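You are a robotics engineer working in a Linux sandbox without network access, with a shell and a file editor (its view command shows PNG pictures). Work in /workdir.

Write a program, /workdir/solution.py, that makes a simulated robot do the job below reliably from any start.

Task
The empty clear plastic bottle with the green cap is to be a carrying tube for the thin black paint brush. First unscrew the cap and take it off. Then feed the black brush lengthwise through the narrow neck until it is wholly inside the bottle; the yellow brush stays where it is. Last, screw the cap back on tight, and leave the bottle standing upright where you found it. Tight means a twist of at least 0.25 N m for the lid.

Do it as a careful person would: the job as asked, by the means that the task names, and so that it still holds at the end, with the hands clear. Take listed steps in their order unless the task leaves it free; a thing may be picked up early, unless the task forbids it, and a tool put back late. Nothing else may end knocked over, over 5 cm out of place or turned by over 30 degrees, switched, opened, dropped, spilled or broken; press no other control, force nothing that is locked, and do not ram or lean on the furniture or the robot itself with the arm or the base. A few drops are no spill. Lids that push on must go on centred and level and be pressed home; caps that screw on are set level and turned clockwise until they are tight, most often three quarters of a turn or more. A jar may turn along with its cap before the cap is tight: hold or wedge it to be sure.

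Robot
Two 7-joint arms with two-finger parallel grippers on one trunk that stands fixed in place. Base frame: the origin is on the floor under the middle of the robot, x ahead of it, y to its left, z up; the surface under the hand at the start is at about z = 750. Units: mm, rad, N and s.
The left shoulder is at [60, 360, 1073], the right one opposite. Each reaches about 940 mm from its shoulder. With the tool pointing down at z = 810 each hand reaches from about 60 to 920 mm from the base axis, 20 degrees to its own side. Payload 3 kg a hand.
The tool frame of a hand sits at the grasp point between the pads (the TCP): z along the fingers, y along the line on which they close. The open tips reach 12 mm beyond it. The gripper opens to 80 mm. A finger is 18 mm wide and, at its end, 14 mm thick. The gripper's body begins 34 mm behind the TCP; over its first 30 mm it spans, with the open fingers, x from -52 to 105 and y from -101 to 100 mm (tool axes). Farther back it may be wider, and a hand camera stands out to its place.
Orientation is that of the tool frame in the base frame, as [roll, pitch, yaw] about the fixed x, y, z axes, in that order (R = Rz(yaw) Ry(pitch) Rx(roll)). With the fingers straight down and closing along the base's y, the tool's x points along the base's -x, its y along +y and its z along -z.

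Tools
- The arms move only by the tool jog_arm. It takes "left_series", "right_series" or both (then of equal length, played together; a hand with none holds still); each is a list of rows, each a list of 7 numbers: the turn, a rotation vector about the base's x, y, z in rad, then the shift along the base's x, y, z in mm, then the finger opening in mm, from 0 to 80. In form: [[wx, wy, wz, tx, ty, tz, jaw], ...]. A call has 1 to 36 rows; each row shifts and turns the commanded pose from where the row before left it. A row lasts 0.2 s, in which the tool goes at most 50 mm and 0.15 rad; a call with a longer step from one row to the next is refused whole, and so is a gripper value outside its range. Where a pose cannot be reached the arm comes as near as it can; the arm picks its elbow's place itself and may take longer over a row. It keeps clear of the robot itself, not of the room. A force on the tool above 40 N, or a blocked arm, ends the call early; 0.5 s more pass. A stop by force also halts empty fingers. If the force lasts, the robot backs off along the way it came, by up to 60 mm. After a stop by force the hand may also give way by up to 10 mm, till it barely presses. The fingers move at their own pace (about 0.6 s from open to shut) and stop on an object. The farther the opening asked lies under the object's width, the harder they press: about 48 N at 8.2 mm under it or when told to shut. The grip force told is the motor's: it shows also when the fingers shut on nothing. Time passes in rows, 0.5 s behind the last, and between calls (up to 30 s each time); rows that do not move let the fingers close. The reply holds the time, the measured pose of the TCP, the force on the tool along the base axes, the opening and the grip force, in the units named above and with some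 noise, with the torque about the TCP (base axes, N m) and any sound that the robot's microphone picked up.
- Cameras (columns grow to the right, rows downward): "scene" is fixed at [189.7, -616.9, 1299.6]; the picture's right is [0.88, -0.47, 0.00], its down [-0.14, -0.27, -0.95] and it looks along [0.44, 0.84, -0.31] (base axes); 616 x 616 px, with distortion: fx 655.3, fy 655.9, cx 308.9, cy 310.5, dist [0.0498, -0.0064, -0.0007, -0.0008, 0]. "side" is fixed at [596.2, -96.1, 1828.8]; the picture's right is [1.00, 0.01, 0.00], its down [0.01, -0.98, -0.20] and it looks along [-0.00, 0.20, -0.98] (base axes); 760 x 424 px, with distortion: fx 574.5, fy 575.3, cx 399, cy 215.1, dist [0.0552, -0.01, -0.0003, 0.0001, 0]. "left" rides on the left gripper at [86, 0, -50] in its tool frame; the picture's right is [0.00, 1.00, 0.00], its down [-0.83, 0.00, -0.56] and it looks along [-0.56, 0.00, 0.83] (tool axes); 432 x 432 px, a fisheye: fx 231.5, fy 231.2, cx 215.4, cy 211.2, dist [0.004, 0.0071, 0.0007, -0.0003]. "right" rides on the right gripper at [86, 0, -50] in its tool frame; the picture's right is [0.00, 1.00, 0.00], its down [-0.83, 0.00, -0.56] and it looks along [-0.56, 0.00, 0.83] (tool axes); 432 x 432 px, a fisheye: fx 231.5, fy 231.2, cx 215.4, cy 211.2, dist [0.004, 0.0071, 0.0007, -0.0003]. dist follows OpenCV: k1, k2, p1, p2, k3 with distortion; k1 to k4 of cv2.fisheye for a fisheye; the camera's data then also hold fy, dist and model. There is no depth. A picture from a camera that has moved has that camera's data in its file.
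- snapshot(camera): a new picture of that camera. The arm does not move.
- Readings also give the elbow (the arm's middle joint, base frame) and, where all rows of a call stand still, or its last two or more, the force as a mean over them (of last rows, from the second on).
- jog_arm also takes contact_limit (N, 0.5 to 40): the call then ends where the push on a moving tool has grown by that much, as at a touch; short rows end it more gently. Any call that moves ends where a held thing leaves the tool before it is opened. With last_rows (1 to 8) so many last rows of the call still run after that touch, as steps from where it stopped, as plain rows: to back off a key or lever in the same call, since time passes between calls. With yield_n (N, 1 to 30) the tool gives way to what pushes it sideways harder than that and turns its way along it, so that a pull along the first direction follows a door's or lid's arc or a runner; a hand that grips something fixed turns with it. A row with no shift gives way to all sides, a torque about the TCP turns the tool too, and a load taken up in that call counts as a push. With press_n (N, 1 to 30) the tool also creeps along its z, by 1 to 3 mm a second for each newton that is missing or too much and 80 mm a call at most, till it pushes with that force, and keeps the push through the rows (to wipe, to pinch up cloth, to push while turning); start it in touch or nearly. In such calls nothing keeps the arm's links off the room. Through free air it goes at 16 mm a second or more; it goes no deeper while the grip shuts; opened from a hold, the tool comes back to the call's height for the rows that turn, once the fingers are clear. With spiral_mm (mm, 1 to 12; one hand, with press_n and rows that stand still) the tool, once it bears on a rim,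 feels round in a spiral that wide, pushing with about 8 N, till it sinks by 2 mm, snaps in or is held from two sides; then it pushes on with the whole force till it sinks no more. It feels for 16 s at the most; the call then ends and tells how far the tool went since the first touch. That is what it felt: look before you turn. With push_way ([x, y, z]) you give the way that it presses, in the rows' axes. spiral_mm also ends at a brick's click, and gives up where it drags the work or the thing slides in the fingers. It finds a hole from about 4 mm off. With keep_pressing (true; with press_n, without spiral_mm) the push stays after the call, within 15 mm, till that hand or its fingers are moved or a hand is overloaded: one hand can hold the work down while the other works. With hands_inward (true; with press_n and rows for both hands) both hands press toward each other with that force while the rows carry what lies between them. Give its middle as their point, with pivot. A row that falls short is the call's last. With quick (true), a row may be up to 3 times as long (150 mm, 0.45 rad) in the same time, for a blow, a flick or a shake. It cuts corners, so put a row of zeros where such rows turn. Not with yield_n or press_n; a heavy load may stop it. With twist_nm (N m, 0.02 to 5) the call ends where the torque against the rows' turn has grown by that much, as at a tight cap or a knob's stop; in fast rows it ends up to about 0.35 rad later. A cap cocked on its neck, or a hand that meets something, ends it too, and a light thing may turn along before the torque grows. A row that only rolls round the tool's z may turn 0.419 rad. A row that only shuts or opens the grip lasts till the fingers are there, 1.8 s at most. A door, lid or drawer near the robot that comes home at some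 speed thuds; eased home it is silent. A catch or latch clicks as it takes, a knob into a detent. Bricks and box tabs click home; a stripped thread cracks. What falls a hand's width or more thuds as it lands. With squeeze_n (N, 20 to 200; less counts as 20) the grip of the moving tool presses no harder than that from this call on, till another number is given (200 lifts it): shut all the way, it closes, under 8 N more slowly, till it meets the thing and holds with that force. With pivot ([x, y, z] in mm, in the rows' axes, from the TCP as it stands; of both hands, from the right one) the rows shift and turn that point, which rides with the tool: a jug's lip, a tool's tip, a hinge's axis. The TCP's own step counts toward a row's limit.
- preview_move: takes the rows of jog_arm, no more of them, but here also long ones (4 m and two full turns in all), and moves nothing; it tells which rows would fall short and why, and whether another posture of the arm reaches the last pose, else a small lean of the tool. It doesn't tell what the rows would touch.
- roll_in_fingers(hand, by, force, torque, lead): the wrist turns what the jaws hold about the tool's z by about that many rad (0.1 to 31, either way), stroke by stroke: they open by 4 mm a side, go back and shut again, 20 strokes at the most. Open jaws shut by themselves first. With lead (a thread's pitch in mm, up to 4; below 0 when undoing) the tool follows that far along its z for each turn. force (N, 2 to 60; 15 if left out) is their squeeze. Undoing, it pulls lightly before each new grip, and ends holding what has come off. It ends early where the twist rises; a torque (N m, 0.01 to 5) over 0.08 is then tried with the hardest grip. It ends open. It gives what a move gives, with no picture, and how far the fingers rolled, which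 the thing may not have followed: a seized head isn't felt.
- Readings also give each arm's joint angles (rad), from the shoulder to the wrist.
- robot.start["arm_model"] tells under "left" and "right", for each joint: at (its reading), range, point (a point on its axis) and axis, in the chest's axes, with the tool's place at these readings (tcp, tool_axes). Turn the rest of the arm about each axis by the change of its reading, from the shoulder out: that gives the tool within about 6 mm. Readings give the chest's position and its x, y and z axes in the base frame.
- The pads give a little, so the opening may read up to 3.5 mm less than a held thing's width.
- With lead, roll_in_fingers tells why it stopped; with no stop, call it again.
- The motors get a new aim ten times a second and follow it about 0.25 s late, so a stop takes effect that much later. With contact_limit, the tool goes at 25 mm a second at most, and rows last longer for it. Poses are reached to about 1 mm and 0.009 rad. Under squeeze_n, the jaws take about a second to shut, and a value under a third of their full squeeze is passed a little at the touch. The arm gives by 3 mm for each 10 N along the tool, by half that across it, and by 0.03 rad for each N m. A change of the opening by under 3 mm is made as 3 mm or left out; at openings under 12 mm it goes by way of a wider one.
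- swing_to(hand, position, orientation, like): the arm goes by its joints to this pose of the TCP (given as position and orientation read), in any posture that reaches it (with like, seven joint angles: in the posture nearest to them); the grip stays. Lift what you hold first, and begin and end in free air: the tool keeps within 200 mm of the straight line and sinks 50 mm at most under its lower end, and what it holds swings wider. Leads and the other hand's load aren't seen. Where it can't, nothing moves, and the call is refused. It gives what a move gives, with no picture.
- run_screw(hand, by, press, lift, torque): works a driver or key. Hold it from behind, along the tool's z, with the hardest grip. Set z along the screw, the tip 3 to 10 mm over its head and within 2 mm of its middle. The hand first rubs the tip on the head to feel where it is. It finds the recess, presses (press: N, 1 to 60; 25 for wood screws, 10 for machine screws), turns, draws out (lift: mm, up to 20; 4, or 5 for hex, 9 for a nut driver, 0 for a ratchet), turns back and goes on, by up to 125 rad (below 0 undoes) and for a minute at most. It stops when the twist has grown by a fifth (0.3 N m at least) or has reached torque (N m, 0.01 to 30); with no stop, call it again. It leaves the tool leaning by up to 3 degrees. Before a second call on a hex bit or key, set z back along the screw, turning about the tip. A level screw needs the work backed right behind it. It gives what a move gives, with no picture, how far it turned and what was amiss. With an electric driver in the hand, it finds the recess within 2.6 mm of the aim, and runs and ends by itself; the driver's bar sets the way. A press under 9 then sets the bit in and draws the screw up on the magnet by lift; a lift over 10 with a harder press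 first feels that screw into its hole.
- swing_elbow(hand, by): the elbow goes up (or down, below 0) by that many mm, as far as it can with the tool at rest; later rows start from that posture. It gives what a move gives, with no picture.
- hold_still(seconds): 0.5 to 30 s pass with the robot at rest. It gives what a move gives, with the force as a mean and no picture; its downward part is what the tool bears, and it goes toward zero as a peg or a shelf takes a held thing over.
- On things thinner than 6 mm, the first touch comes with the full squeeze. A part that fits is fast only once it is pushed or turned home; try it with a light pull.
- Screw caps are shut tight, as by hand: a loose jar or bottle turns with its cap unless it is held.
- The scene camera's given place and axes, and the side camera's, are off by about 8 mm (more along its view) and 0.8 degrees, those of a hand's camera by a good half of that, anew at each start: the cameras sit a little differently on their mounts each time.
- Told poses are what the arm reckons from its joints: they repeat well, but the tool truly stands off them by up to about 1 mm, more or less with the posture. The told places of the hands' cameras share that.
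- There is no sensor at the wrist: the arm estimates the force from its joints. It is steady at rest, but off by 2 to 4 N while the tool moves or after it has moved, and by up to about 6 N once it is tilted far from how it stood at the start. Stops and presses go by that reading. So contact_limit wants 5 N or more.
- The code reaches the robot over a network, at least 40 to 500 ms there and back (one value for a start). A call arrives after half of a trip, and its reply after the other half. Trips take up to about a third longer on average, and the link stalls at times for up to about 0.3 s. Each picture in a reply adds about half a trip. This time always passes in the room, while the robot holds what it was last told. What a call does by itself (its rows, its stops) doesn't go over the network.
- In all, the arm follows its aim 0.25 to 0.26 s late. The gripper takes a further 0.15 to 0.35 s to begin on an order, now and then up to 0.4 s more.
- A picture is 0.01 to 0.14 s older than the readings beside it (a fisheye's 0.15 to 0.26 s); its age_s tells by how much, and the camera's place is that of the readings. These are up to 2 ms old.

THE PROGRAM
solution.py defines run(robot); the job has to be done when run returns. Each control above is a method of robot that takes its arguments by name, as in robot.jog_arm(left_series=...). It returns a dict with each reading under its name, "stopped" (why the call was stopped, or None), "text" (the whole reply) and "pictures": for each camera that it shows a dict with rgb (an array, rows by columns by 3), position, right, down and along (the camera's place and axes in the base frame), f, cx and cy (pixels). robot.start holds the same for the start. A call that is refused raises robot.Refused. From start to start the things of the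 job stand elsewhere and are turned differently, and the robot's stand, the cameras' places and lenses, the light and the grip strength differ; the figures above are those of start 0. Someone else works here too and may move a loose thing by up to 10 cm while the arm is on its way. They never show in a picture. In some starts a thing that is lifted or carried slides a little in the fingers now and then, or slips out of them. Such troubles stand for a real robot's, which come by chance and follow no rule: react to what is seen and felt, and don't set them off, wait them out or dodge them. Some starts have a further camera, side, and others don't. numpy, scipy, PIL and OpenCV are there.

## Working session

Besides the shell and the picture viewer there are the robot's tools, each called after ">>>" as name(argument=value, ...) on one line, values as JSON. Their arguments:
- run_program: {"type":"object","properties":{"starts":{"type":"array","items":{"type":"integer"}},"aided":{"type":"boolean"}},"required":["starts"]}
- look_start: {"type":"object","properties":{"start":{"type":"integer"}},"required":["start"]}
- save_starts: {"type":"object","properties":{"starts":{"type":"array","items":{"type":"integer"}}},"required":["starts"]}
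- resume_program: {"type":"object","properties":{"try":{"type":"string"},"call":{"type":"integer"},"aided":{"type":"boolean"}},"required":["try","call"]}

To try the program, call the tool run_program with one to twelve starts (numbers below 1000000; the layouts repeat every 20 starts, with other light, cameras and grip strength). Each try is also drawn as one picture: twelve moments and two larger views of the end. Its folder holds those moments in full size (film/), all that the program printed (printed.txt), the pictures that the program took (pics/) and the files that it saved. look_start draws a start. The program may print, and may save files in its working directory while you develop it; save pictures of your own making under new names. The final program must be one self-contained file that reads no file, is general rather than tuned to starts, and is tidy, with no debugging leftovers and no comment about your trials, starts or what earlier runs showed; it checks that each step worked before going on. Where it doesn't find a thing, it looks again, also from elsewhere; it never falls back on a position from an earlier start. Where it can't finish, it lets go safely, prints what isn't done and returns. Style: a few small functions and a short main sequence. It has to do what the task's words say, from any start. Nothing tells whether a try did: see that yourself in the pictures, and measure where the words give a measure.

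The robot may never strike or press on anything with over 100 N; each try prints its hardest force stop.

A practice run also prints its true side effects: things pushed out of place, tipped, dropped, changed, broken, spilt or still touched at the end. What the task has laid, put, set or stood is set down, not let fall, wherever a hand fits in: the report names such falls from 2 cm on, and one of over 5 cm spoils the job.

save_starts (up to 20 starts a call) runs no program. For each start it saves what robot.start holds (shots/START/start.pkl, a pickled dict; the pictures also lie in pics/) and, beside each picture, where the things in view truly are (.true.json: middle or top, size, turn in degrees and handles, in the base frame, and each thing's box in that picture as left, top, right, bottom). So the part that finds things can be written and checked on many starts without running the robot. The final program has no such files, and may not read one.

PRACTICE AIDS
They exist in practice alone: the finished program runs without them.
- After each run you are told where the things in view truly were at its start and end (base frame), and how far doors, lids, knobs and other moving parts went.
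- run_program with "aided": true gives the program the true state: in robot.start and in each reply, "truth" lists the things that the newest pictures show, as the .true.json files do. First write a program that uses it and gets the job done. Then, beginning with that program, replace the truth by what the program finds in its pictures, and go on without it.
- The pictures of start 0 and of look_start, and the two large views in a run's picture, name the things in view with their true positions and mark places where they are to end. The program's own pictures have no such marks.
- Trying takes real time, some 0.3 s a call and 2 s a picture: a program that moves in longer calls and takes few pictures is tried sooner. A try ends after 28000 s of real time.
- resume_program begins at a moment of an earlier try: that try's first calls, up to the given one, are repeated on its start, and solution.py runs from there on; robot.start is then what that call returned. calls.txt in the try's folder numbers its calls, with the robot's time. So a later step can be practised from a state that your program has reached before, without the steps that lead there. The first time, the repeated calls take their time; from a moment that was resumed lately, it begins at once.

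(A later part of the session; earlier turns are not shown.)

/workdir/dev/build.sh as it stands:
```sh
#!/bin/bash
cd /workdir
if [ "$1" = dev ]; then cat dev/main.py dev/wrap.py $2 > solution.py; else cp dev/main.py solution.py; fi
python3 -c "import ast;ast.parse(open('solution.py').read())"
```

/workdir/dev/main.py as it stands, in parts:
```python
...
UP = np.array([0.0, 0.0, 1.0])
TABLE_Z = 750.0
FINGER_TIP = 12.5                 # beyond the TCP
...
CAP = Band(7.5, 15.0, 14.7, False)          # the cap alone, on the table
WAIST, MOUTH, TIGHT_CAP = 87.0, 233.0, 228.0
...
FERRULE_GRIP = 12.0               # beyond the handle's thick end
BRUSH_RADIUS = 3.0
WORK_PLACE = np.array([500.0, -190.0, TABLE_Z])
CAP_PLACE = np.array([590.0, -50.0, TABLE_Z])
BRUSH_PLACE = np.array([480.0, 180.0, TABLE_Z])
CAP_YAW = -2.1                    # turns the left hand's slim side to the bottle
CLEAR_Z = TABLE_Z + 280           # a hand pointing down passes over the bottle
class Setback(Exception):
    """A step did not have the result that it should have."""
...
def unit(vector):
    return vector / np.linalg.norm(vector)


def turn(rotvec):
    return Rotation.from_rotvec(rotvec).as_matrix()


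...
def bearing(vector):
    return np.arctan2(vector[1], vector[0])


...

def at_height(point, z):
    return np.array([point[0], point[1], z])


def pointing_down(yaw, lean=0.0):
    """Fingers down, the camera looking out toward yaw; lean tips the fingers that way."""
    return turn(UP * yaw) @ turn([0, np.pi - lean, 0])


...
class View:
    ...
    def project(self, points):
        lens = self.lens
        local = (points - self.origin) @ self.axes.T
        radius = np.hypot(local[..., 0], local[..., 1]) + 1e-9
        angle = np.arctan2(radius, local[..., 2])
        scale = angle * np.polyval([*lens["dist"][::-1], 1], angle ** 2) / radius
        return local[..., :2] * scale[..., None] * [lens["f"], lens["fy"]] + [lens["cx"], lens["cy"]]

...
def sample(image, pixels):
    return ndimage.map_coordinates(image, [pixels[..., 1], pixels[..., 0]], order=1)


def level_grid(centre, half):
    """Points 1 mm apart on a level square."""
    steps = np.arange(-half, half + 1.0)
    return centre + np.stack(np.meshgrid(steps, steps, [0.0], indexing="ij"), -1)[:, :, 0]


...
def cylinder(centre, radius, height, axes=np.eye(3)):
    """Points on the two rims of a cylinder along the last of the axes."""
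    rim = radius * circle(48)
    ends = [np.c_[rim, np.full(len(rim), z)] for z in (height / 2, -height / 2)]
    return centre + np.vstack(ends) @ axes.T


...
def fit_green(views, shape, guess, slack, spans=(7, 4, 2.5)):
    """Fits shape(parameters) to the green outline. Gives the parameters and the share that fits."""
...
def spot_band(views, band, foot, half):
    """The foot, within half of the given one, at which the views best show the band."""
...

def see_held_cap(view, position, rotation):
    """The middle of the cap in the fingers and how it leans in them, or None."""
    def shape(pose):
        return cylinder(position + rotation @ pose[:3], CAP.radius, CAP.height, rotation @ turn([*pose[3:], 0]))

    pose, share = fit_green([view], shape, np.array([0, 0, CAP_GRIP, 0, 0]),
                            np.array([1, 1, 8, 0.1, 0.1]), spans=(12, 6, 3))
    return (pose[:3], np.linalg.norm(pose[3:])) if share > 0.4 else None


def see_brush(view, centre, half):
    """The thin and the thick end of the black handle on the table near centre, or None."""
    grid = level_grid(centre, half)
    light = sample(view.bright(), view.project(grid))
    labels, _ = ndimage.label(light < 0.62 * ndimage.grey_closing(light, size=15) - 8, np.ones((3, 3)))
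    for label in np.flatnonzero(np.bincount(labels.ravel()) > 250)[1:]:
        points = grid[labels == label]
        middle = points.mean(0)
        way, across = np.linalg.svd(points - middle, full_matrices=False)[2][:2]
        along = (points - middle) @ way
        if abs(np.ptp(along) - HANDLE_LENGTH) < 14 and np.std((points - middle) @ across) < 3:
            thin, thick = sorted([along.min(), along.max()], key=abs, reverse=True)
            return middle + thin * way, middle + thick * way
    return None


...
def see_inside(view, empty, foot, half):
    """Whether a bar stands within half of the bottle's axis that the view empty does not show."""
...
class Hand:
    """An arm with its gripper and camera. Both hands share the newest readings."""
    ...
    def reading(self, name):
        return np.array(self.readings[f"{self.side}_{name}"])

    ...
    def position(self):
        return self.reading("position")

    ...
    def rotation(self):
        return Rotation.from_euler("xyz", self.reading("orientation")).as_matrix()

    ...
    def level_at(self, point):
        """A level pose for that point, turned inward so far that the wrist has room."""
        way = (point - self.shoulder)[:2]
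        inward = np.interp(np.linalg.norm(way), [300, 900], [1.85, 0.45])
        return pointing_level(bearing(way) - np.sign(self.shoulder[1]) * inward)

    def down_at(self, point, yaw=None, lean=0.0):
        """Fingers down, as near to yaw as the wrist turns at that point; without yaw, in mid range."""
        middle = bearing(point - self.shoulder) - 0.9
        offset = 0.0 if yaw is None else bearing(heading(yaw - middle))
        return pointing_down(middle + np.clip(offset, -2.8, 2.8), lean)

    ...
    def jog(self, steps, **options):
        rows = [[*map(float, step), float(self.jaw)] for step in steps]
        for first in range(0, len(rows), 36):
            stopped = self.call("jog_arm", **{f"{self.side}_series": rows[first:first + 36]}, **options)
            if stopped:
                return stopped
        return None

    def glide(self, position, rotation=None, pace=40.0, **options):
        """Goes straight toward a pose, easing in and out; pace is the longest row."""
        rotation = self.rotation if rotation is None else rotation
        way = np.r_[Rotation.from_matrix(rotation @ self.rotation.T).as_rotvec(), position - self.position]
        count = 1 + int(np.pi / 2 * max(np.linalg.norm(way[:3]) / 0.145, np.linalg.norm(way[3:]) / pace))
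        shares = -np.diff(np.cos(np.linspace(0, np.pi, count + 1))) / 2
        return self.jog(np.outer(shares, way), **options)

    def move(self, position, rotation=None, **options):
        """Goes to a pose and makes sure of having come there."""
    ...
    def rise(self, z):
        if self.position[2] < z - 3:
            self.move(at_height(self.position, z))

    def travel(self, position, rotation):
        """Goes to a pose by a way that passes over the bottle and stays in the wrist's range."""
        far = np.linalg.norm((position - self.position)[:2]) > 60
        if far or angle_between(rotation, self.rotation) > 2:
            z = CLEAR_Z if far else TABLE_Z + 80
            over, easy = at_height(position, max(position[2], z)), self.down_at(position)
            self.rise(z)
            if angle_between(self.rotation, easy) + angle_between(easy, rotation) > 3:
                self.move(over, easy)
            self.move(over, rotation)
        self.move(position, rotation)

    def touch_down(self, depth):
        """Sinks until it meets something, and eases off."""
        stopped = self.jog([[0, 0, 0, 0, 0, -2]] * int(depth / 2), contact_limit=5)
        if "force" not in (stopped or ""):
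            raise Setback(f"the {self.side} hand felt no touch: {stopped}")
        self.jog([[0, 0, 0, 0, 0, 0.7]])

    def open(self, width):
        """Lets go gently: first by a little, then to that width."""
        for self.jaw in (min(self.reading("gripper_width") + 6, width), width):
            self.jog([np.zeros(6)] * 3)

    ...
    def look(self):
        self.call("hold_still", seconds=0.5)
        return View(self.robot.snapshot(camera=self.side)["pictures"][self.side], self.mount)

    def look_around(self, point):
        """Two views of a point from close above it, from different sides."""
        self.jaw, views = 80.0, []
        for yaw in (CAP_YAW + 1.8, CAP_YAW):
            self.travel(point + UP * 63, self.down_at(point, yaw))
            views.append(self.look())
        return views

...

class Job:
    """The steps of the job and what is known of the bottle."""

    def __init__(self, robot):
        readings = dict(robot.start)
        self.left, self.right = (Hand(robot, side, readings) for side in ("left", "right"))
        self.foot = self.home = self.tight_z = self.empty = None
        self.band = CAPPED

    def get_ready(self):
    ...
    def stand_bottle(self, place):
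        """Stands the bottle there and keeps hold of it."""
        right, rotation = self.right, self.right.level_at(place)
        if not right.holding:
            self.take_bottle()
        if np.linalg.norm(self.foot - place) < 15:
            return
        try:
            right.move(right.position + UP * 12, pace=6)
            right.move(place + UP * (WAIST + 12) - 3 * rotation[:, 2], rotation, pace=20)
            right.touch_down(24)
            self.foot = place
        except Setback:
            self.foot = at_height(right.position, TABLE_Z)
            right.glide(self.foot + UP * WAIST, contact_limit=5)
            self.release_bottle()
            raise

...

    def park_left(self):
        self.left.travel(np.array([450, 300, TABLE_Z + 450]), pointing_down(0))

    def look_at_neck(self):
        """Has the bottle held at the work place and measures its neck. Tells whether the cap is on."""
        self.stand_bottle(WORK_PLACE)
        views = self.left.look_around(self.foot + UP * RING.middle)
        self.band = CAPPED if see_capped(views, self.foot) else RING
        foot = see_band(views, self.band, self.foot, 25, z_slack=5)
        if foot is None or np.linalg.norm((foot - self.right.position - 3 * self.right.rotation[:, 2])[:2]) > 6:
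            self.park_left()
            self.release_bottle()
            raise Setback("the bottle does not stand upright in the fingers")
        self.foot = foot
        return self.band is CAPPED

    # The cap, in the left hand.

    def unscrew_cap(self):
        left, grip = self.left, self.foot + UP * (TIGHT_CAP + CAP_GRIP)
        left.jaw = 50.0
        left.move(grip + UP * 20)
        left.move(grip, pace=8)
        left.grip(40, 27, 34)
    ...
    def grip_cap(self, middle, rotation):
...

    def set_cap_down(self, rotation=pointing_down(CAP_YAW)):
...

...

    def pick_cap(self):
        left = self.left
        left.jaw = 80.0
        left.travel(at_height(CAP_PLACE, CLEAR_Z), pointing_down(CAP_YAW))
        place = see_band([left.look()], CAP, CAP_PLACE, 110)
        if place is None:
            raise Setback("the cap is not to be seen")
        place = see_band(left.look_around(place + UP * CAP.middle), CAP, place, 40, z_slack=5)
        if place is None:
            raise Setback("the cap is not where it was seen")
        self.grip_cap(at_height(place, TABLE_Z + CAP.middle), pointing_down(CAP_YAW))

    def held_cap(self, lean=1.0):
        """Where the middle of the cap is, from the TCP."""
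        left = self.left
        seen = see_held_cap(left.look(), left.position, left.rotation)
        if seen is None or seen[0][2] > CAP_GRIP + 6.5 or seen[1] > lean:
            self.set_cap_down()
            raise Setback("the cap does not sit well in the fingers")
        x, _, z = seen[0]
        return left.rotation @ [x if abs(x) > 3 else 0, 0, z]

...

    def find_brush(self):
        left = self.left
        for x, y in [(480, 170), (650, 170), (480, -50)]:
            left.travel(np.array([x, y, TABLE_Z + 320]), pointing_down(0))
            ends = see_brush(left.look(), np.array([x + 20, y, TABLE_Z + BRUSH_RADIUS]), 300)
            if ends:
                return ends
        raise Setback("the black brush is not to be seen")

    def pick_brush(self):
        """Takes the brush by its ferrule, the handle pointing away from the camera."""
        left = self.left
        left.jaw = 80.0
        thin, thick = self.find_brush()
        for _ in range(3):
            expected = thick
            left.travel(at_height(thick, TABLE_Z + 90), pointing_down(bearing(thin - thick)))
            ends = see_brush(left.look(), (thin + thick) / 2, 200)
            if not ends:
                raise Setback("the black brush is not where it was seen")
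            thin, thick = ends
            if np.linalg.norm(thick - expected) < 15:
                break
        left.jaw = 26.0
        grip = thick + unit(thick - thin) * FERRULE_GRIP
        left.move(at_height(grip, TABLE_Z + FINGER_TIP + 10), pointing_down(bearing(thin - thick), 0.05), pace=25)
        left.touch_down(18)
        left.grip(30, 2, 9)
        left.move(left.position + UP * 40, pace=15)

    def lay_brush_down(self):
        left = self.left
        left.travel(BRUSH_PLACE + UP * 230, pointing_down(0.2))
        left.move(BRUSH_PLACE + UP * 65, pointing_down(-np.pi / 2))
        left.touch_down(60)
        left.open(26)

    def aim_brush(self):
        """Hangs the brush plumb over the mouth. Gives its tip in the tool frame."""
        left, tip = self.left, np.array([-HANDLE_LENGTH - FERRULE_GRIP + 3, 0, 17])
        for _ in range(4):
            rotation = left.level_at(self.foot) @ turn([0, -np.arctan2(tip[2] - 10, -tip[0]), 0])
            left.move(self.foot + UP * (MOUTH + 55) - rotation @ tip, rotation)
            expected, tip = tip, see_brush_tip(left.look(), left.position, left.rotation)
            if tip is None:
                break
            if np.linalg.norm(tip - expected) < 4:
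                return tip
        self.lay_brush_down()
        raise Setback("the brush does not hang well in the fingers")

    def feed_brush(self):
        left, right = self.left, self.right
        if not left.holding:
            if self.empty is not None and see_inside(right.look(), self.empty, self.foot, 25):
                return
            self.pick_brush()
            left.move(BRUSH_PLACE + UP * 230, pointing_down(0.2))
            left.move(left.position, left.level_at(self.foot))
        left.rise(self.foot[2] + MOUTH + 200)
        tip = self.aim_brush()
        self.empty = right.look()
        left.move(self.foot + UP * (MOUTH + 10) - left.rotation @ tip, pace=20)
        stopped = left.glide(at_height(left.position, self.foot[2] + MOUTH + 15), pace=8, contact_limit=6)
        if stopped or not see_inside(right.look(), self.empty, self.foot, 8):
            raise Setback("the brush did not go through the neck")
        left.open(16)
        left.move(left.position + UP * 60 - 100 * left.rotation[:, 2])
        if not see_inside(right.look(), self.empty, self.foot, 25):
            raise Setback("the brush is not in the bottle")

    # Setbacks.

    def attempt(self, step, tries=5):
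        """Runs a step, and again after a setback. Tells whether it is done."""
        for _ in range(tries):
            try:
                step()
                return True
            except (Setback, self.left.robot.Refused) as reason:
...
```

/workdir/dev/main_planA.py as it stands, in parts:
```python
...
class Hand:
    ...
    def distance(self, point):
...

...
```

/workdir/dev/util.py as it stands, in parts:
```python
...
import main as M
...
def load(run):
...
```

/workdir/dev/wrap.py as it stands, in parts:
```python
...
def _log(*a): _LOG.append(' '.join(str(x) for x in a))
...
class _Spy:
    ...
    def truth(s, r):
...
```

View /tmp/a.png

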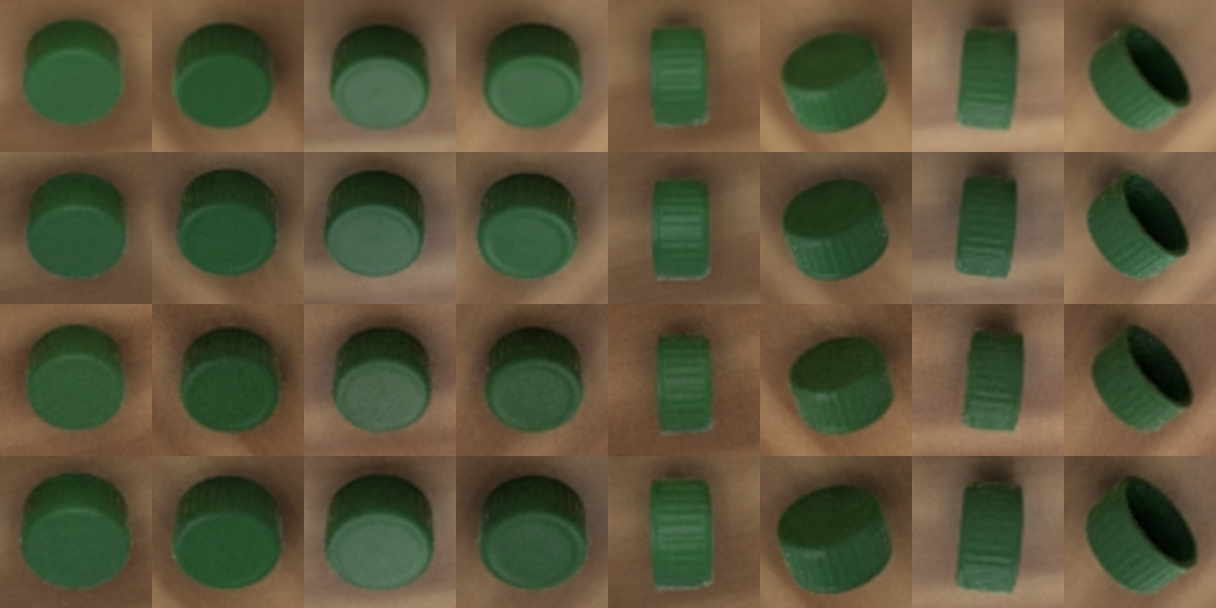

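```bash
cd /workdir && python3 - <<'EOF'
p='dev/main.py'; s=open(p).read()
def rep(a,b):
    global s
    assert s.count(a)==1,(a,s.count(a))
    s=s.replace(a,b)
def between(a,b,new):
    global s
    i=s.index(a); j=s.index(b,i); s=s[:i]+new+s[j:]
rep('''CAP_YAW = -2.1 ''','''SIDE_PLACES = np.array([[330.0, -410.0, TABLE_Z], [730.0, -410.0, TABLE_Z]])
LOOKOUTS = np.array([[x, y, TABLE_Z] for x, y in [(480, -30), (680, -100), (400, -260), (680, 170), (380, 170)]])
CAP_YAW = -2.1 ''')
rep('''def at_height(point, z):''','''def distance(first, second):
    """As seen from above."""
    return np.linalg.norm((first - second)[:2])


def at_height(point, z):''')
rep('''def see_held_cap(''','''def see_green_spot(view, centre, bottle):
    """A place on the table near centre with something green that is not the bottle, or None."""
    for height in range(30, 240, 20):
        hull = cv2.convexHull(view.project(cylinder(bottle + UP * height, 40, 20)).astype(np.int32))
        view.rgb = cv2.fillConvexPoly(view.rgb.copy(), hull, (128, 128, 128))
    place = spot_band([view], CAP, centre, 250)
    green = sample(view.green(), view.project(level_grid(place + UP * CAP.middle, 8)))
    return place if np.median(green) > 10 else None


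def see_loose_cap(views, place):
    """The middle of the cap near place and the way that its closed top faces, or None."""
    fits = []
    for lean, height, yaws in ((np.pi, CAP.middle, [0]), (np.pi / 2, CAP.radius, np.arange(4) * np.pi / 4)):
        def shape(pose):
            return cylinder(pose[:3], CAP.radius, CAP.height, pointing_down(pose[3], lean))

        guess = spot_band(views, CAP._replace(middle=height), place, 40) + UP * height
        for yaw in yaws:
            pose, share = fit_green(views, shape, np.r_[guess, yaw], np.array([10, 10, 3, 1]), (12, 6, 3))
            fits.append((share, pose[:3], at_height(pose, TABLE_Z + height), pointing_down(pose[3], lean)))
    share, centre, middle, axes = max(fits, key=lambda fit: fit[0])
    if share < 0.55:
        return None
    view = max(views, key=lambda view: abs(unit(view.origin - centre) @ axes[:, 2]))
    facing = axes[:, 2] * np.sign((view.origin - centre) @ axes[:, 2])
    end = centre + facing * CAP.height / 2 + level_grid(np.zeros(3), 6) @ axes.T
    wall = cylinder(centre, CAP.radius - 2, CAP.height - 2, axes)
    end, wall = (sample(view.rgb[..., 1].astype(float), view.project(points)) for points in (end, wall))
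    return middle, facing if np.percentile(end, 20) > 0.5 * np.percentile(wall, 90) else -facing


def see_held_cap(''')
rep('''def see_brush(view, centre, half):''','''def see_brush(view, centre, half=280):''')
rep('''        far = np.linalg.norm((position - self.position)[:2]) > 60''','''        far = distance(position, self.position) > 60''')
between('    def park_left(self):','    def look_at_neck','''    def park_left(self):
        self.left.travel(np.array([450, 300, TABLE_Z + 450]), pointing_down(0))

    def make_room(self, point):
        """Stands the bottle aside if it is near that point."""
        if distance(point, self.foot) < 300:
            self.park_left()
            self.stand_bottle(max(SIDE_PLACES, key=lambda place: distance(place, point)))

    def search(self, name, see, first):
        """Looks over the table until see(view, place) finds the thing, at last with the bottle aside."""
        left = self.left
        left.jaw = 80.0
        for _ in range(2):
            for place in [first, *LOOKOUTS]:
                left.travel(place + UP * 310, left.down_at(place, -0.9))
                found = see(left.look(), place)
                if found is not None:
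                    return found
            self.make_room(WORK_PLACE)
        raise Setback(f"the {name} is not to be seen")

''')
rep("np.linalg.norm((foot - self.right.position - 3 * self.right.rotation[:, 2])[:2]) > 6","distance(foot, self.right.position + 3 * self.right.rotation[:, 2]) > 6")
rep('''        try:
            right.move(right.position + UP * 12, pace=6)''','''        self.empty = None
        try:
            right.move(right.position + UP * 12, pace=6)''')
between('    def pick_cap(self):','    def held_cap','''    def find_cap(self):
        place = self.search("cap", lambda view, place: see_green_spot(view, place, self.foot), CAP_PLACE)
        if crowded(place):
            self.make_room(place)
        seen = see_loose_cap(self.left.look_around(place + UP * CAP.middle), place)
        if seen is None:
            raise Setback("the cap is not where it was seen")
        return seen

    def tip_cap(self, middle, top):
        """Turns a cap that does not stand on its opening by up to a quarter turn toward that."""
        self.make_room(middle)
        yaw, lean = (-1.0, 0.55) if top[2] < -0.5 else (bearing(-top), 0.1)
        self.grip_cap(middle, self.left.down_at(middle, yaw, lean))
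        self.set_cap_down(self.left.down_at(CAP_PLACE, 1.2, -1.0))

    def pick_cap(self):
        """Takes the cap from above, after setting it upright and clear of the bottle if need be."""
        for _ in range(6):
            middle, top = self.find_cap()
            if top[2] < 0.5:
                self.tip_cap(middle, top)
            elif crowded(middle):
                self.grip_cap(middle, self.left.down_at(middle, CAP_YAW))
                self.set_cap_down()
            elif distance(self.foot, WORK_PLACE) > 15:
                self.park_left()
                self.look_at_neck()
            else:
                return self.grip_cap(middle, self.left.down_at(middle, CAP_YAW))
        raise Setback("the cap does not stay upright")

''')
between('    def find_brush(self):','    def lay_brush_down','''    def pick_brush(self):
        """Takes the brush by its ferrule, the handle pointing away from the camera."""
        left = self.left
        thin, thick = self.search("black brush", lambda view, place: see_brush(view, place + UP * BRUSH_RADIUS), BRUSH_PLACE)
        for _ in range(3):
            expected = thick
            if crowded(thick, 200):
                self.make_room(thick)
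            left.travel(at_height(thick, TABLE_Z + 90), left.down_at(thick, bearing(thin - thick)))
            ends = see_brush(left.look(), (thin + thick) / 2, 200)
            if ends is None:
                raise Setback("the black brush is not where it was seen")
            thin, thick = ends
            if distance(thick, expected) < 15:
                break
        left.jaw = 26.0
        grip = at_height(thick + unit(thick - thin) * FERRULE_GRIP, TABLE_Z + FINGER_TIP + 10)
        left.move(grip, left.down_at(grip, bearing(thin - thick), 0.05), pace=25)
        left.touch_down(18)
        left.grip(30, 2, 9)
        left.move(left.position + UP * 40, pace=15)

''')
between('    def feed_brush(self):','    # Setbacks.','''    def brush_inside(self, half):
        return self.empty is not None and see_inside(self.right.look(), self.empty, self.foot, half)

    def feed_brush(self):
        left = self.left
        if left.holding:
            self.lay_brush_down()
            self.look_at_neck()
        elif self.brush_inside(25):
            return
        self.pick_brush()
        left.travel(BRUSH_PLACE + UP * 280, pointing_down(0))
        left.move(left.position, left.level_at(WORK_PLACE))
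        self.stand_bottle(WORK_PLACE)
        self.empty = self.right.look()
        left.rise(self.foot[2] + MOUTH + 200)
        tip = self.aim_brush()
        left.move(self.foot + UP * (MOUTH + 10) - left.rotation @ tip, pace=20)
        stopped = left.glide(at_height(left.position, self.foot[2] + MOUTH + 15), pace=8, contact_limit=6)
        if stopped or not self.brush_inside(8):
            raise Setback("the brush did not go through the neck")
        left.open(20)
        left.move(left.position + UP * 60 - 100 * left.rotation[:, 2])
        if not self.brush_inside(25):
            raise Setback("the brush is not in the bottle")

''')
between('    def lay_brush_down(self):','    def aim_brush','''    def lay_brush_down(self):
        left = self.left
        left.rise(TABLE_Z + MOUTH + 200)
        left.move(at_height(BRUSH_PLACE, left.position[2]), pointing_down(0))
        left.move(BRUSH_PLACE + UP * 65, pointing_down(-np.pi / 2))
        left.touch_down(60)
        left.open(26)

''')
rep('''        self.lay_brush_down()
        raise Setback("the brush does not hang''','''        raise Setback("the brush does not hang''')
rep('''class Job:''','''def crowded(point, room=155):
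    """Whether the bottle at the work place, or the hand that holds it, is in the way at that point."""
    return distance(point, WORK_PLACE) < room or point[1] < WORK_PLACE[1] + 80


class Job:''')
open(p,'w').write(s)
EOF
cat > /tmp/t8.py <<'EOF'
import sys,time; sys.path.insert(0,'/workdir/dev')
from util import *
for s in (21,34,39,27,22,29):
    V=load(f'014_start{s}')
    C=[v for v in V if v.where=='' and v.cam=='left' and 'lid' in v.truth and v.p[2]<900]
    for k in (0,2,4,6):
        c=np.array(C[k].truth['lid']['centre'],float); t=time.time()
        r=see_loose_cap(C[k:k+2],at_height(c+[5,-8,0],750))
        print(s,k,C[k].truth['lid']['tilt'],None if r is None else (r[0]-c,r[1]),round(time.time()-t,1))
    for v in V:
        if v.where=='' and v.cam=='left' and 'lid' in v.truth and v.p[2]>900:
            print('  far',see_green_spot(v,CAP_PLACE,at_height(v.truth.get('sod',{'centre':[330,-410]})['centre'],750)),v.truth['lid']['centre'])
EOF
python3 /tmp/t8.py
```

```text
21 0 0 (array([-1.56, -0.55, -0.5 ]), array([0., 0., 1.])) 0.5
21 2 0 (array([-0.28,  0.51, -0.5 ]), array([0., 0., 1.])) 0.9
21 4 90 (array([-1.32, -0.51, -1.  ]), array([0.26, 0.97, 0.  ])) 0.5
21 6 90 (array([-0.28,  0.88, -1.  ]), array([ 0.29,  0.96, -0.  ])) 0.4
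  far [586. -50. 750.] [590.0, -50.0, 758.0]
  far [584. -58. 750.] [589.0, -56.0, 766.0]
34 0 0 (array([-0.15,  0.32, -0.5 ]), array([0., 0., 1.])) 0.5
34 2 0 (array([ 1.31,  1.47, -0.5 ]), array([0., 0., 1.])) 0.5
34 4 89 (array([-0.85, -0.08, -1.  ]), array([0.24, 0.97, 0.  ])) 0.5
34 6 89 (array([ 0.39,  1.01, -1.  ]), array([0.33, 0.94, 0.  ])) 0.5
  far [580. -40. 750.] [580.0, -43.0, 758.0]
  far [584. -58. 750.] [586.0, -58.0, 766.0]
39 0 0 (array([-0.26, -0.35, -0.5 ]), array([0., 0., 1.])) 0.8
39 2 0 (array([-0.14, -0.46, -0.5 ]), array([0., 0., 1.])) 0.4
39 4 90 (array([ 0.38, -0.81, -1.  ]), array([0.3 , 0.95, 0.  ])) 0.4
39 6 90 (array([-0.08, -0.79, -1.  ]), array([0.3 , 0.95, 0.  ])) 0.9
  far [568. -44. 750.] [570.0, -41.0, 758.0]
  far [584. -63. 750.] [586.0, -57.0, 766.0]
27 0 0 (array([-0.54, -0.14, -0.5 ]), array([0., 0., 1.])) 0.6
27 2 0 (array([-0.1 ,  0.53, -0.5 ]), array([0., 0., 1.])) 0.5
27 4 90 (array([-1.08, -0.27, -1.  ]), array([0.28, 0.96, 0.  ])) 0.4
27 6 90 (array([-0.81,  0.41, -1.  ]), array([0.29, 0.96, 0.  ])) 0.4
  far [590. -52. 750.] [591.0, -52.0, 758.0]
  far [586. -60. 750.] [590.0, -57.0, 766.0]
22 0 0 (array([-0.01,  0.48, -0.5 ]), array([0., 0., 1.])) 0.4
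22 2 0 (array([-0.4 ,  0.12, -0.5 ]), array([0., 0., 1.])) 0.6
22 4 90 (array([-0.46, -0.38, -1.  ]), array([0.28, 0.96, 0.  ])) 0.6
22 6 90 (array([-0.72, -0.82, -1.  ]), array([0.28, 0.96, 0.  ])) 0.5
  far [589. -51. 750.] [590.0, -50.0, 758.0]
  far [584. -62. 750.] [586.0, -58.0, 766.0]
29 0 0 (array([ 0.82,  0.2 , -0.5 ]), array([0., 0., 1.])) 0.7
29 2 0 (array([ 0.6 , -0.73, -0.5 ]), array([0., 0., 1.])) 0.6
29 4 90 (array([-0.06, -0.72, -1.  ]), array([0.3 , 0.95, 0.  ])) 0.5
29 6 90 (array([-0.5 , -0.97, -1.  ]), array([ 0.29,  0.96, -0.  ])) 0.7
  far [592. -51. 750.] [592.0, -49.0, 758.0]
  far [587. -62. 750.] [589.0, -57.0, 766.0]
```

```bash
cd /workdir
cat > dev/x_slip.py <<'EOF'

_glide = Hand.glide; _plan = {}
def _g(self, position, rotation=None, pace=40.0, **o):
    if not _plan:
        _plan['rng'] = rng = np.random.default_rng(int(self.robot.start['pictures']['left']['rgb'].sum()) + SEED)
        _plan['cap'] = int(rng.choice([2, 3, 3, 3, 3, 7, 7])); _plan['brush'] = int(rng.integers(2, 8))
        _log('PLAN', _plan)
    if self.side == 'left' and self.holding:
        kind = 'cap' if self.reading('gripper_width') > 12 else 'brush'
        _plan[kind] -= 1
        if _plan[kind] == 0:
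            f = _plan['rng'].uniform(0.05, 0.9)
            R = self.rotation if rotation is None else turn(f * Rotation.from_matrix(rotation @ self.rotation.T).as_rotvec()) @ self.rotation
            _glide(self, self.position + f * (position - self.position), R, pace)
            self.jaw = 50.; self.jog([np.zeros(6)]); self.jaw = 0.; self.jog([np.zeros(6)] * 3)
            _log('DROPPED', kind, self.position)
            return 'test drop of ' + kind
    return _glide(self, position, rotation, pace, **o)
Hand.glide = _g
SEED = 0
EOF
dev/build.sh dev dev/x_slip.py
```

```text
(no output)
```

>>> run_program(starts=[40,41,42,43,44,45,46,47], aided=true)

```text
start 40: the program ran to its end; ended at 486 s after 245 calls; force stops 0; side effects: none; picture: runs/015_start40/film.png
truly, at the start (base frame, mm): soda bottle middle [782.0, -27.0, 866.0], turned -64.0 degrees; black paint brush middle [530.0, 200.0, 753.0], turned -180.0 degrees; lid middle [782.0, -27.0, 978.0], turned -64.0 degrees
truly, at the end (base frame, mm): soda bottle middle [781.0, -26.0, 866.0], turned -70.0 degrees; black paint brush middle [780.0, -19.0, 844.0], turned -61.0 degrees; lid middle [781.0, -26.0, 978.0], turned -144.0 degrees
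take_cap_off: the left hand was stopped: test drop of cap
feed_brush: the left hand was stopped: test drop of brush
feed_brush: the left hand does not reach [ 400. -260. 1060.]

start 41: the program ran to its end; ended at 404 s after 200 calls; force stops 0; side effects: none; picture: runs/015_start41/film.png
truly, at the start (base frame, mm): soda bottle middle [679.0, -210.0, 866.0], turned -180.0 degrees; black paint brush middle [480.0, 200.0, 753.0], turned 180.0 degrees; lid middle [679.0, -210.0, 978.0], turned -180.0 degrees
truly, at the end (base frame, mm): soda bottle middle [678.0, -211.0, 866.0], turned 179.0 degrees; black paint brush middle [679.0, -215.0, 844.0], turned -47.0 degrees; lid middle [678.0, -211.0, 979.0], turned -161.0 degrees
take_cap_off: the left hand was stopped: test drop of cap
feed_brush: the left hand was stopped: test drop of brush

start 42: the program ran to its end; ended at 441 s after 213 calls; force stops 0; side effects: none; picture: runs/015_start42/film.png
truly, at the start (base frame, mm): soda bottle middle [408.0, -231.0, 866.0], turned -144.0 degrees; black paint brush middle [480.0, 100.0, 753.0], turned -180.0 degrees; lid middle [408.0, -231.0, 978.0], turned -144.0 degrees
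truly, at the end (base frame, mm): soda bottle middle [407.0, -231.0, 866.0], turned -139.0 degrees; black paint brush middle [401.0, -229.0, 844.0], turned 0.0 degrees; lid middle [751.0, -178.0, 758.0], turned 108.0 degrees
feed_brush: the left hand was stopped: test drop of brush
put_cap_on: the left hand was stopped: test drop of cap
put_cap_on: the left hand does not reach [ 751. -180. 1030.]
put_cap_on: the left hand does not reach [ 752. -180. 1030.]
put_cap_on: the left hand does not reach [ 752. -179. 1030.]
put_cap_on: the left hand does not reach [ 751. -180. 1030.]
let_go: the bottle is not where it was seen
Not done: put_cap_on, return_bottle

start 43: the program ran to its end; ended at 426 s after 208 calls; force stops 0; side effects: none; picture: runs/015_start43/film.png
truly, at the start (base frame, mm): soda bottle middle [487.0, -243.0, 866.0], turned -89.0 degrees; black paint brush middle [530.0, 100.0, 753.0], turned 180.0 degrees; lid middle [487.0, -243.0, 978.0], turned -89.0 degrees
truly, at the end (base frame, mm): soda bottle middle [487.0, -243.0, 866.0], turned -93.0 degrees; black paint brush middle [487.0, -250.0, 844.0], turned 159.0 degrees; lid middle [487.0, -243.0, 979.0], turned -67.0 degrees
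take_cap_off: the left hand was stopped: test drop of cap
feed_brush: the left hand was stopped: test drop of brush

start 44: the program ran to its end; ended at 456 s after 177 calls; force stops 1, the hardest at 40 N; side effects: none; picture: runs/015_start44/film.png
truly, at the start (base frame, mm): soda bottle middle [337.0, -244.0, 866.0], turned 9.0 degrees; black paint brush middle [480.0, 150.0, 753.0], turned -180.0 degrees; lid middle [337.0, -244.0, 978.0], turned 9.0 degrees
truly, at the end (base frame, mm): soda bottle middle [342.0, -250.0, 866.0], turned 54.0 degrees; black paint brush middle [347.0, -245.0, 844.0], turned 10.0 degrees; lid middle [342.0, -250.0, 979.0], turned 1.0 degrees
take_cap_off: the left hand was stopped: test drop of cap
take_cap_off: the cap does not come off: it turns too hard, or the strokes slip, at about 1.23 N m
feed_brush: the left hand was stopped: test drop of brush

start 45: the program ran to its end; ended at 273 s after 113 calls; force stops 0; side effects: soda was pushed out of place; picture: runs/015_start45/film.png
truly, at the start (base frame, mm): soda bottle middle [408.0, -305.0, 866.0], turned -99.0 degrees; black paint brush middle [480.0, 100.0, 753.0], turned -180.0 degrees; lid middle [408.0, -305.0, 978.0], turned -99.0 degrees
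truly, at the end (base frame, mm): soda bottle middle [506.0, -181.0, 866.0], turned -83.0 degrees; black paint brush middle [480.0, 100.0, 753.0], turned -180.0 degrees
take_cap_off: the left hand was stopped: test drop of cap
take_cap_off: the bottle does not stand upright in the fingers
take_cap_off: the bottle is not where it was seen
take_cap_off: the bottle is not where it was seen
take_cap_off: the bottle is not where it was seen
Not done: take_cap_off, feed_brush, put_cap_on, return_bottle

start 46: the program ran to its end; ended at 417 s after 200 calls; force stops 0; side effects: none; picture: runs/015_start46/film.png
truly, at the start (base frame, mm): soda bottle middle [645.0, -271.0, 866.0], turned -11.0 degrees; black paint brush middle [480.0, 150.0, 753.0], turned -180.0 degrees; lid middle [645.0, -271.0, 978.0], turned -11.0 degrees
truly, at the end (base frame, mm): soda bottle middle [643.0, -272.0, 866.0], turned -10.0 degrees; black paint brush middle [637.0, -266.0, 844.0], turned -6.0 degrees; lid middle [643.0, -272.0, 978.0], turned -45.0 degrees
take_cap_off: the left hand was stopped: test drop of cap
feed_brush: the left hand was stopped: test drop of brush

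start 47: the program ran to its end; ended at 533 s after 222 calls; force stops 0; side effects: none; picture: runs/015_start47/film.png
truly, at the start (base frame, mm): soda bottle middle [570.0, -54.0, 866.0], turned 154.0 degrees; black paint brush middle [480.0, 150.0, 753.0], turned -180.0 degrees; lid middle [570.0, -54.0, 978.0], turned 154.0 degrees
truly, at the end (base frame, mm): soda bottle middle [579.0, -53.0, 866.0], turned 180.0 degrees; black paint brush middle [585.0, -53.0, 844.0], turned -171.0 degrees; lid middle [633.0, -7.0, 758.0], turned -133.0 degrees
feed_brush: the left hand was stopped: test drop of brush
put_cap_on: the left hand was stopped: test drop of cap
put_cap_on: the cap does not come off: it turns too hard, or the strokes slip, at about 1.21 N m
put_cap_on: the cap does not go onto the neck
put_cap_on: the cap does not go onto the neck
put_cap_on: the cap does not go onto the neck
let_go: the bottle is not where it was seen
Not done: put_cap_on, return_bottle
```

```bash
cd /workdir && cat > dev/ev.sh <<'EOF'
#!/bin/bash
# ev.sh run from_pattern nlines : compact log after the first match
sed -e 's/ q \[[^]]*\]//' -e 's/ Tz [-0-9.]*//' -e 's/attempt\///' -e 's/STOP stopped in row [0-9]* ([a-z ]*): the force on the tool changed.*/TOUCH/' -e 's/; the commanded pose.*//' -e 's/ jog_//' -e 's/take_cap_off/TCO/; s/put_cap_on/PCO/; s/feed_brush/FB/' -e "s/{'contact_limit': 5}//" /workdir/runs/$1/log.txt | grep -v "fit_green" | awk -v p="$2" -v k="${4:-1}" '$0~p{c++} c>=k' | head -${3:-30} | cut -c1-${5:-170}
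EOF
chmod +x dev/ev.sh; dev/ev.sh 015_start44 DROPPED 22; echo; dev/ev.sh 015_start45 DROPPED 30
```

```text
DROPPED cap [ 500.  -189.4 1024.3]
SETBACK the left hand was stopped: test drop of cap
 40 t103 TCO/look_at_neck L [500.7, -188.7, 1030.1] w 80.0 F [1.3, 0.0, -0.2]   
 42 TCO/look_at_neck snap left #7
      truth soda[500, -189, 868] y-16 t0  | blac[480, 150, 753] y-180 t89  | lid[500, -190, 983] y-16 t0 
 43 t109 TCO/look_at_neck L [500.9, -188.3, 1029.9] w 80.0 F [2.1, 0.3, -0.4]   
 45 TCO/look_at_neck snap left #8
      truth soda[500, -189, 868] y-16 t0  | blac[480, 150, 753] y-180 t89  | lid[500, -190, 983] y-16 t0 
       see_capped 1.0
       see_band [500.07, -189.13, 754.16]
 46 t112 TCO/unscrew_cap L [500.5, -189.5, 1008.9] w 50.2 F [1.1, -0.9, 0.7]   
 47 t114 TCO/unscrew_cap L [500.6, -189.5, 987.3] w 50.2 F [1.5, 0.1, -0.5]   
 48 t116 TCO/unscrew_cap L [500.6, -189.6, 987.5] w 30.4 F [1.4, -0.1, -0.6] {'squeeze_n': 40}  
 49 t147 TCO/unscrew_cap roll L [499.3, -189.6, 988.4] w 47.7 F [1.9, -0.3, -1.2] {'by': -25, 'force': 30, 'lead': -3} ['fingers rolled: -1.187', 'strokes: 4'] STOP it tu
 50 t148 TCO/unscrew_cap L [499.3, -189.6, 988.4] w 50.8 F [1.9, -0.3, -1.3]   
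 51 t150 TCO/unscrew_cap L [499.3, -189.6, 988.4] w 50.8 F [1.9, -0.2, -1.2]   
SETBACK the cap does not come off: it turns too hard, or the strokes slip, at about 1.23 N m
 53 t158 TCO/look_at_neck L [499.7, -189.4, 1034.2] w 79.7 F [0.6, -0.4, -0.3]   
 54 t159 TCO/look_at_neck L [500.2, -189.8, 1033.3] w 79.7 F [0.1, -0.7, 0.7]   
 56 TCO/look_at_neck snap left #9
      truth soda[500, -192, 868] y3 t1  | blac[480, 150, 753] y-180 t89  | lid[500, -191, 983] y3 t1 
 57 t165 TCO/look_at_neck L [500.6, -189.3, 1033.4] w 79.7 F [1.7, 0.3, -1.3]   

DROPPED cap [ 500.3 -189.9 1017.8]
SETBACK the left hand was stopped: test drop of cap
 40 t105 TCO/look_at_neck L [499.9, -188.1, 1031.0] w 79.8 F [-1.5, -1.1, -0.8]   
 42 TCO/look_at_neck snap left #7
      truth soda[500, -189, 868] y-103 t0  | blac[480, 100, 753] y-180 t89  | lid[500, -189, 983] y-109 t0 
 43 t111 TCO/look_at_neck L [499.5, -189.0, 1030.7] w 79.8 F [-0.6, 0.9, 0.6]   
 45 TCO/look_at_neck snap left #8
      truth soda[500, -189, 867] y-103 t0  | blac[480, 100, 753] y-180 t89  | lid[500, -189, 982] y-109 t0 
       see_capped 1.0
       see_band [499.37, -189.64, 754.79]
 46 t114 TCO/unscrew_cap L [499.1, -189.1, 1009.1] w 49.8 F [-0.3, 1.2, -0.2]   
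 47 t116 TCO/unscrew_cap L [499.3, -189.2, 988.7] w 49.8 F [-0.7, 0.0, 2.8]   
 48 t118 TCO/unscrew_cap L [499.4, -189.2, 989.1] w 30.8 F [-0.7, -0.2, 2.8] {'squeeze_n': 40}  
 49 t146 TCO/unscrew_cap roll L [498.2, -182.6, 997.5] w 30.6 F [-1.2, -0.2, -0.9] {'by': -25, 'force': 30, 'lead': -3} ['fingers rolled: -4.206', 'strokes: 5'] STOP it h
 50 t148 TCO/unscrew_cap L [498.5, -183.1, 1018.3] w 30.6 F [-1.3, 0.2, -1.7] {'contact_limit': 10}  
 51 t149 TCO/set_cap_down L [498.9, -182.0, 1029.3] w 30.6 F [-0.3, -0.2, -0.1]   
 52 t156 TCO/set_cap_down L [589.4, -50.9, 1029.6] w 30.6 F [-1.7, -0.6, -0.9]   
 53 t158 TCO/set_cap_down L [590.5, -50.0, 1029.5] w 30.6 F [-1.4, 0.7, -0.1]   
 54 t161 TCO/set_cap_down L [589.4, -49.9, 784.6] w 30.4 F [-0.8, -0.5, 1.8]   
 55 t164 TCO/set_cap_down L [589.9, -50.5, 767.3] w 30.4 F [-0.3, -0.2, -0.7]   TOUCH
 56 t165 TCO/set_cap_down L [589.9, -50.5, 767.3] w 30.4 F [-0.4, -0.1, -0.4]   
 57 t167 TCO/set_cap_down L [589.8, -50.5, 767.6] w 36.4 F [-0.4, 0.2, -0.7]   
 58 t168 TCO/set_cap_down L [589.8, -50.5, 767.6] w 50.5 F [-0.4, 0.3, -0.8]   
 59 t171 TCO/look_at_neck L [589.5, -49.8, 1029.9] w 80.0 F [-1.3, 0.1, -0.7]   
 60 t176 TCO/look_at_neck L [498.7, -189.9, 1033.9] w 80.0 F [0.3, 1.2, 0.1]   
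 61 t177 TCO/look_at_neck L [500.0, -189.5, 1034.6] w 80.0 F [-0.7, 0.8, 0.3]   
 63 TCO/look_at_neck snap left #9
      truth soda[498, -182, 869] y-85 t0  | blac[480, 100, 753] y-180 t89  | lid[590, -49, 758] y117 t0 
 64 t184 TCO/look_at_neck L [499.8, -189.8, 1034.9] w 80.0 F [-0.8, 1.0, 0.2]   
 66 TCO/look_at_neck snap left #10
```

```bash
cd /workdir && dev/ev.sh 015_start47 "DROPPED cap" 62 | grep -v "snap\|see_capped"
```

```text
DROPPED cap [ 498.8 -189.1 1025. ]
SETBACK the left hand was stopped: test drop of cap
136 t312 PCO/look_at_neck L [499.0, -189.6, 1032.1] w 80.0 F [-0.4, 1.5, -0.3]   
      truth soda[500, -189, 868] y158 t0  | blac[497, -195, 845] y167 t5  | lid[500, -189, 983] y-15 t0 
139 t319 PCO/look_at_neck L [498.8, -189.5, 1032.0] w 80.0 F [-1.1, 1.6, -0.2]   
      truth soda[500, -189, 868] y158 t0  | blac[497, -195, 845] y167 t5  | lid[500, -189, 983] y-15 t0 
       see_band [499.3, -189.53, 754.87]
142 t323 PCO/unscrew_cap L [499.2, -189.2, 1009.0] w 49.9 F [-0.7, 2.3, -0.1]   
143 t324 PCO/unscrew_cap L [499.4, -189.2, 989.4] w 49.9 F [0.5, 1.2, -0.3]   
144 t326 PCO/unscrew_cap L [499.5, -189.2, 989.5] w 30.4 F [0.6, 1.2, -0.3] {'squeeze_n': 40}  
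145 t339 PCO/unscrew_cap roll L [499.2, -189.5, 989.2] w 47.4 F [-0.6, 1.1, -0.4] {'by': -25, 'force': 30, 'lead': -3} ['fingers rolled: -0.122', 'strokes: 2'] STOP it tu
146 t341 PCO/unscrew_cap L [499.2, -189.5, 989.2] w 50.4 F [-0.6, 1.1, -0.4]   
147 t342 PCO/unscrew_cap L [499.2, -189.5, 989.2] w 50.4 F [-0.6, 1.0, -0.4]   
SETBACK the cap does not come off: it turns too hard, or the strokes slip, at about 1.21 N m
149 t348 PCO/look_at_neck L [498.7, -189.3, 1034.2] w 80.0 F [-1.2, 0.7, 0.2]   
      truth soda[500, -189, 868] y159 t0  | blac[498, -196, 845] y167 t5  | lid[499, -189, 983] y-12 t0 
152 t355 PCO/look_at_neck L [498.9, -189.3, 1034.3] w 80.0 F [-0.9, 0.9, 0.3]   
      truth soda[500, -189, 868] y159 t0  | blac[498, -196, 845] y167 t5  | lid[499, -189, 983] y-12 t0 
       see_band [498.58, -189.37, 755.05]
155 t359 PCO/unscrew_cap L [498.4, -189.3, 1009.0] w 49.6 F [-0.4, 1.5, -0.3]   
156 t360 PCO/unscrew_cap L [498.3, -189.5, 990.2] w 49.6 F [-0.9, 1.6, 0.2]   
157 t362 PCO/unscrew_cap L [498.4, -189.5, 990.4] w 30.6 F [-0.7, 1.4, 0.2] {'squeeze_n': 40}  
158 t380 PCO/unscrew_cap roll L [499.8, -190.2, 996.8] w 30.8 F [0.6, 1.5, -0.3] {'by': -25, 'force': 30, 'lead': -3} ['fingers rolled: -2.985', 'strokes: 3'] STOP it has
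159 t382 PCO/unscrew_cap L [499.5, -190.3, 1016.8] w 30.8 F [0.0, 0.8, -1.2] {'contact_limit': 10}  
160 t389 PCO/seat_cap L [499.5, -190.3, 1019.3] w 30.4 F [-1.1, 1.6, 0.4]   
161 t390 PCO/seat_cap L [498.9, -189.3, 1019.5] w 30.4 F [-0.8, 1.5, 0.8]   
      truth soda[501, -196, 869] y-169 t1  | blac[498, -190, 846] y-157 t5  | lid[503, -183, 1013] y-140 t2 in[7.5, 0.2, 6.3]
       see_held_cap [[7.26, 0.34, 5.64], 0.02]
164 t394 PCO/seat_cap L [493.9, -195.6, 1005.1] w 30.4 F [0.6, 1.2, 1.3]   
165 t396 PCO/seat_cap L [494.1, -195.8, 997.8] w 30.4 F [0.0, 1.1, 2.7]   TOUCH
166 t397 PCO/seat_cap L [493.9, -196.0, 998.5] w 30.4 F [0.4, 1.4, 1.5]   
      truth soda[501, -196, 867] y-169 t0  | blac[498, -190, 844] y-157 t5  | lid[498, -190, 992] y-140 t1 in[7.3, 0.3, 6.7]
       see_held_cap [[7.47, 0.31, 5.78], 0.01]
169 t417 PCO/seat_cap L [488.6, -194.6, 997.3] w 30.4 F [1.9, 1.2, 8.8] {'press_n': 8, 'spiral_mm': 5} ['the left tool went since the first touch: [-5.8, 1.9, 0.3]'] 
      truth soda[500, -196, 867] y-169 t0  | blac[498, -189, 844] y-158 t5  | lid[493, -189, 991] y-140 t1 in[7.0, 0.3, 6.2]
       see_held_cap [[6.8, 0.61, 5.77], 0.02]
SETBACK the cap does not go onto the neck
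173 t422 PCO/seat_cap L [497.1, -188.9, 1013.9] w 30.4 F [-0.3, 2.1, -0.5]   
174 t423 PCO/seat_cap L [499.2, -188.9, 1019.6] w 30.4 F [-0.9, 1.1, -0.1]   
      truth soda[501, -197, 867] y-169 t0  | blac[499, -190, 844] y-158 t5  | lid[503, -183, 1013] y-140 t2 in[7.1, 0.4, 6.5]
       see_held_cap [[7.14, 0.5, 5.89], 0.02]
177 t426 PCO/seat_cap L [495.4, -195.6, 1005.4] w 30.4 F [-0.8, 2.8, 0.1]   
178 t429 PCO/seat_cap L [495.0, -195.9, 997.6] w 30.4 F [0.5, 1.9, 2.2]   TOUCH
179 t430 PCO/seat_cap L [495.0, -195.8, 998.3] w 30.4 F [0.1, 1.9, 1.2]   
      truth soda[501, -197, 867] y-169 t0  | blac[499, -190, 844] y-158 t5  | lid[499, -190, 992] y-140 t2 in[7.1, 0.5, 6.3]
       see_held_cap [[7.17, 0.4, 5.32], 0.01]
182 t449 PCO/seat_cap L [497.6, -191.9, 997.1] w 30.4 F [-3.1, 1.8, 8.5] {'press_n': 8, 'spiral_mm': 5} ['the left tool went since the first touch: [2.2, 4.5, 0.0]'] 
      truth soda[502, -197, 867] y-170 t1  | blac[500, -190, 844] y-159 t5  | lid[502, -186, 991] y-140 t2 in[7.2, 0.5, 6.0]
       see_held_cap [[7.16, 0.28, 5.83], 0.02]
SETBACK the cap does not go onto the neck
```

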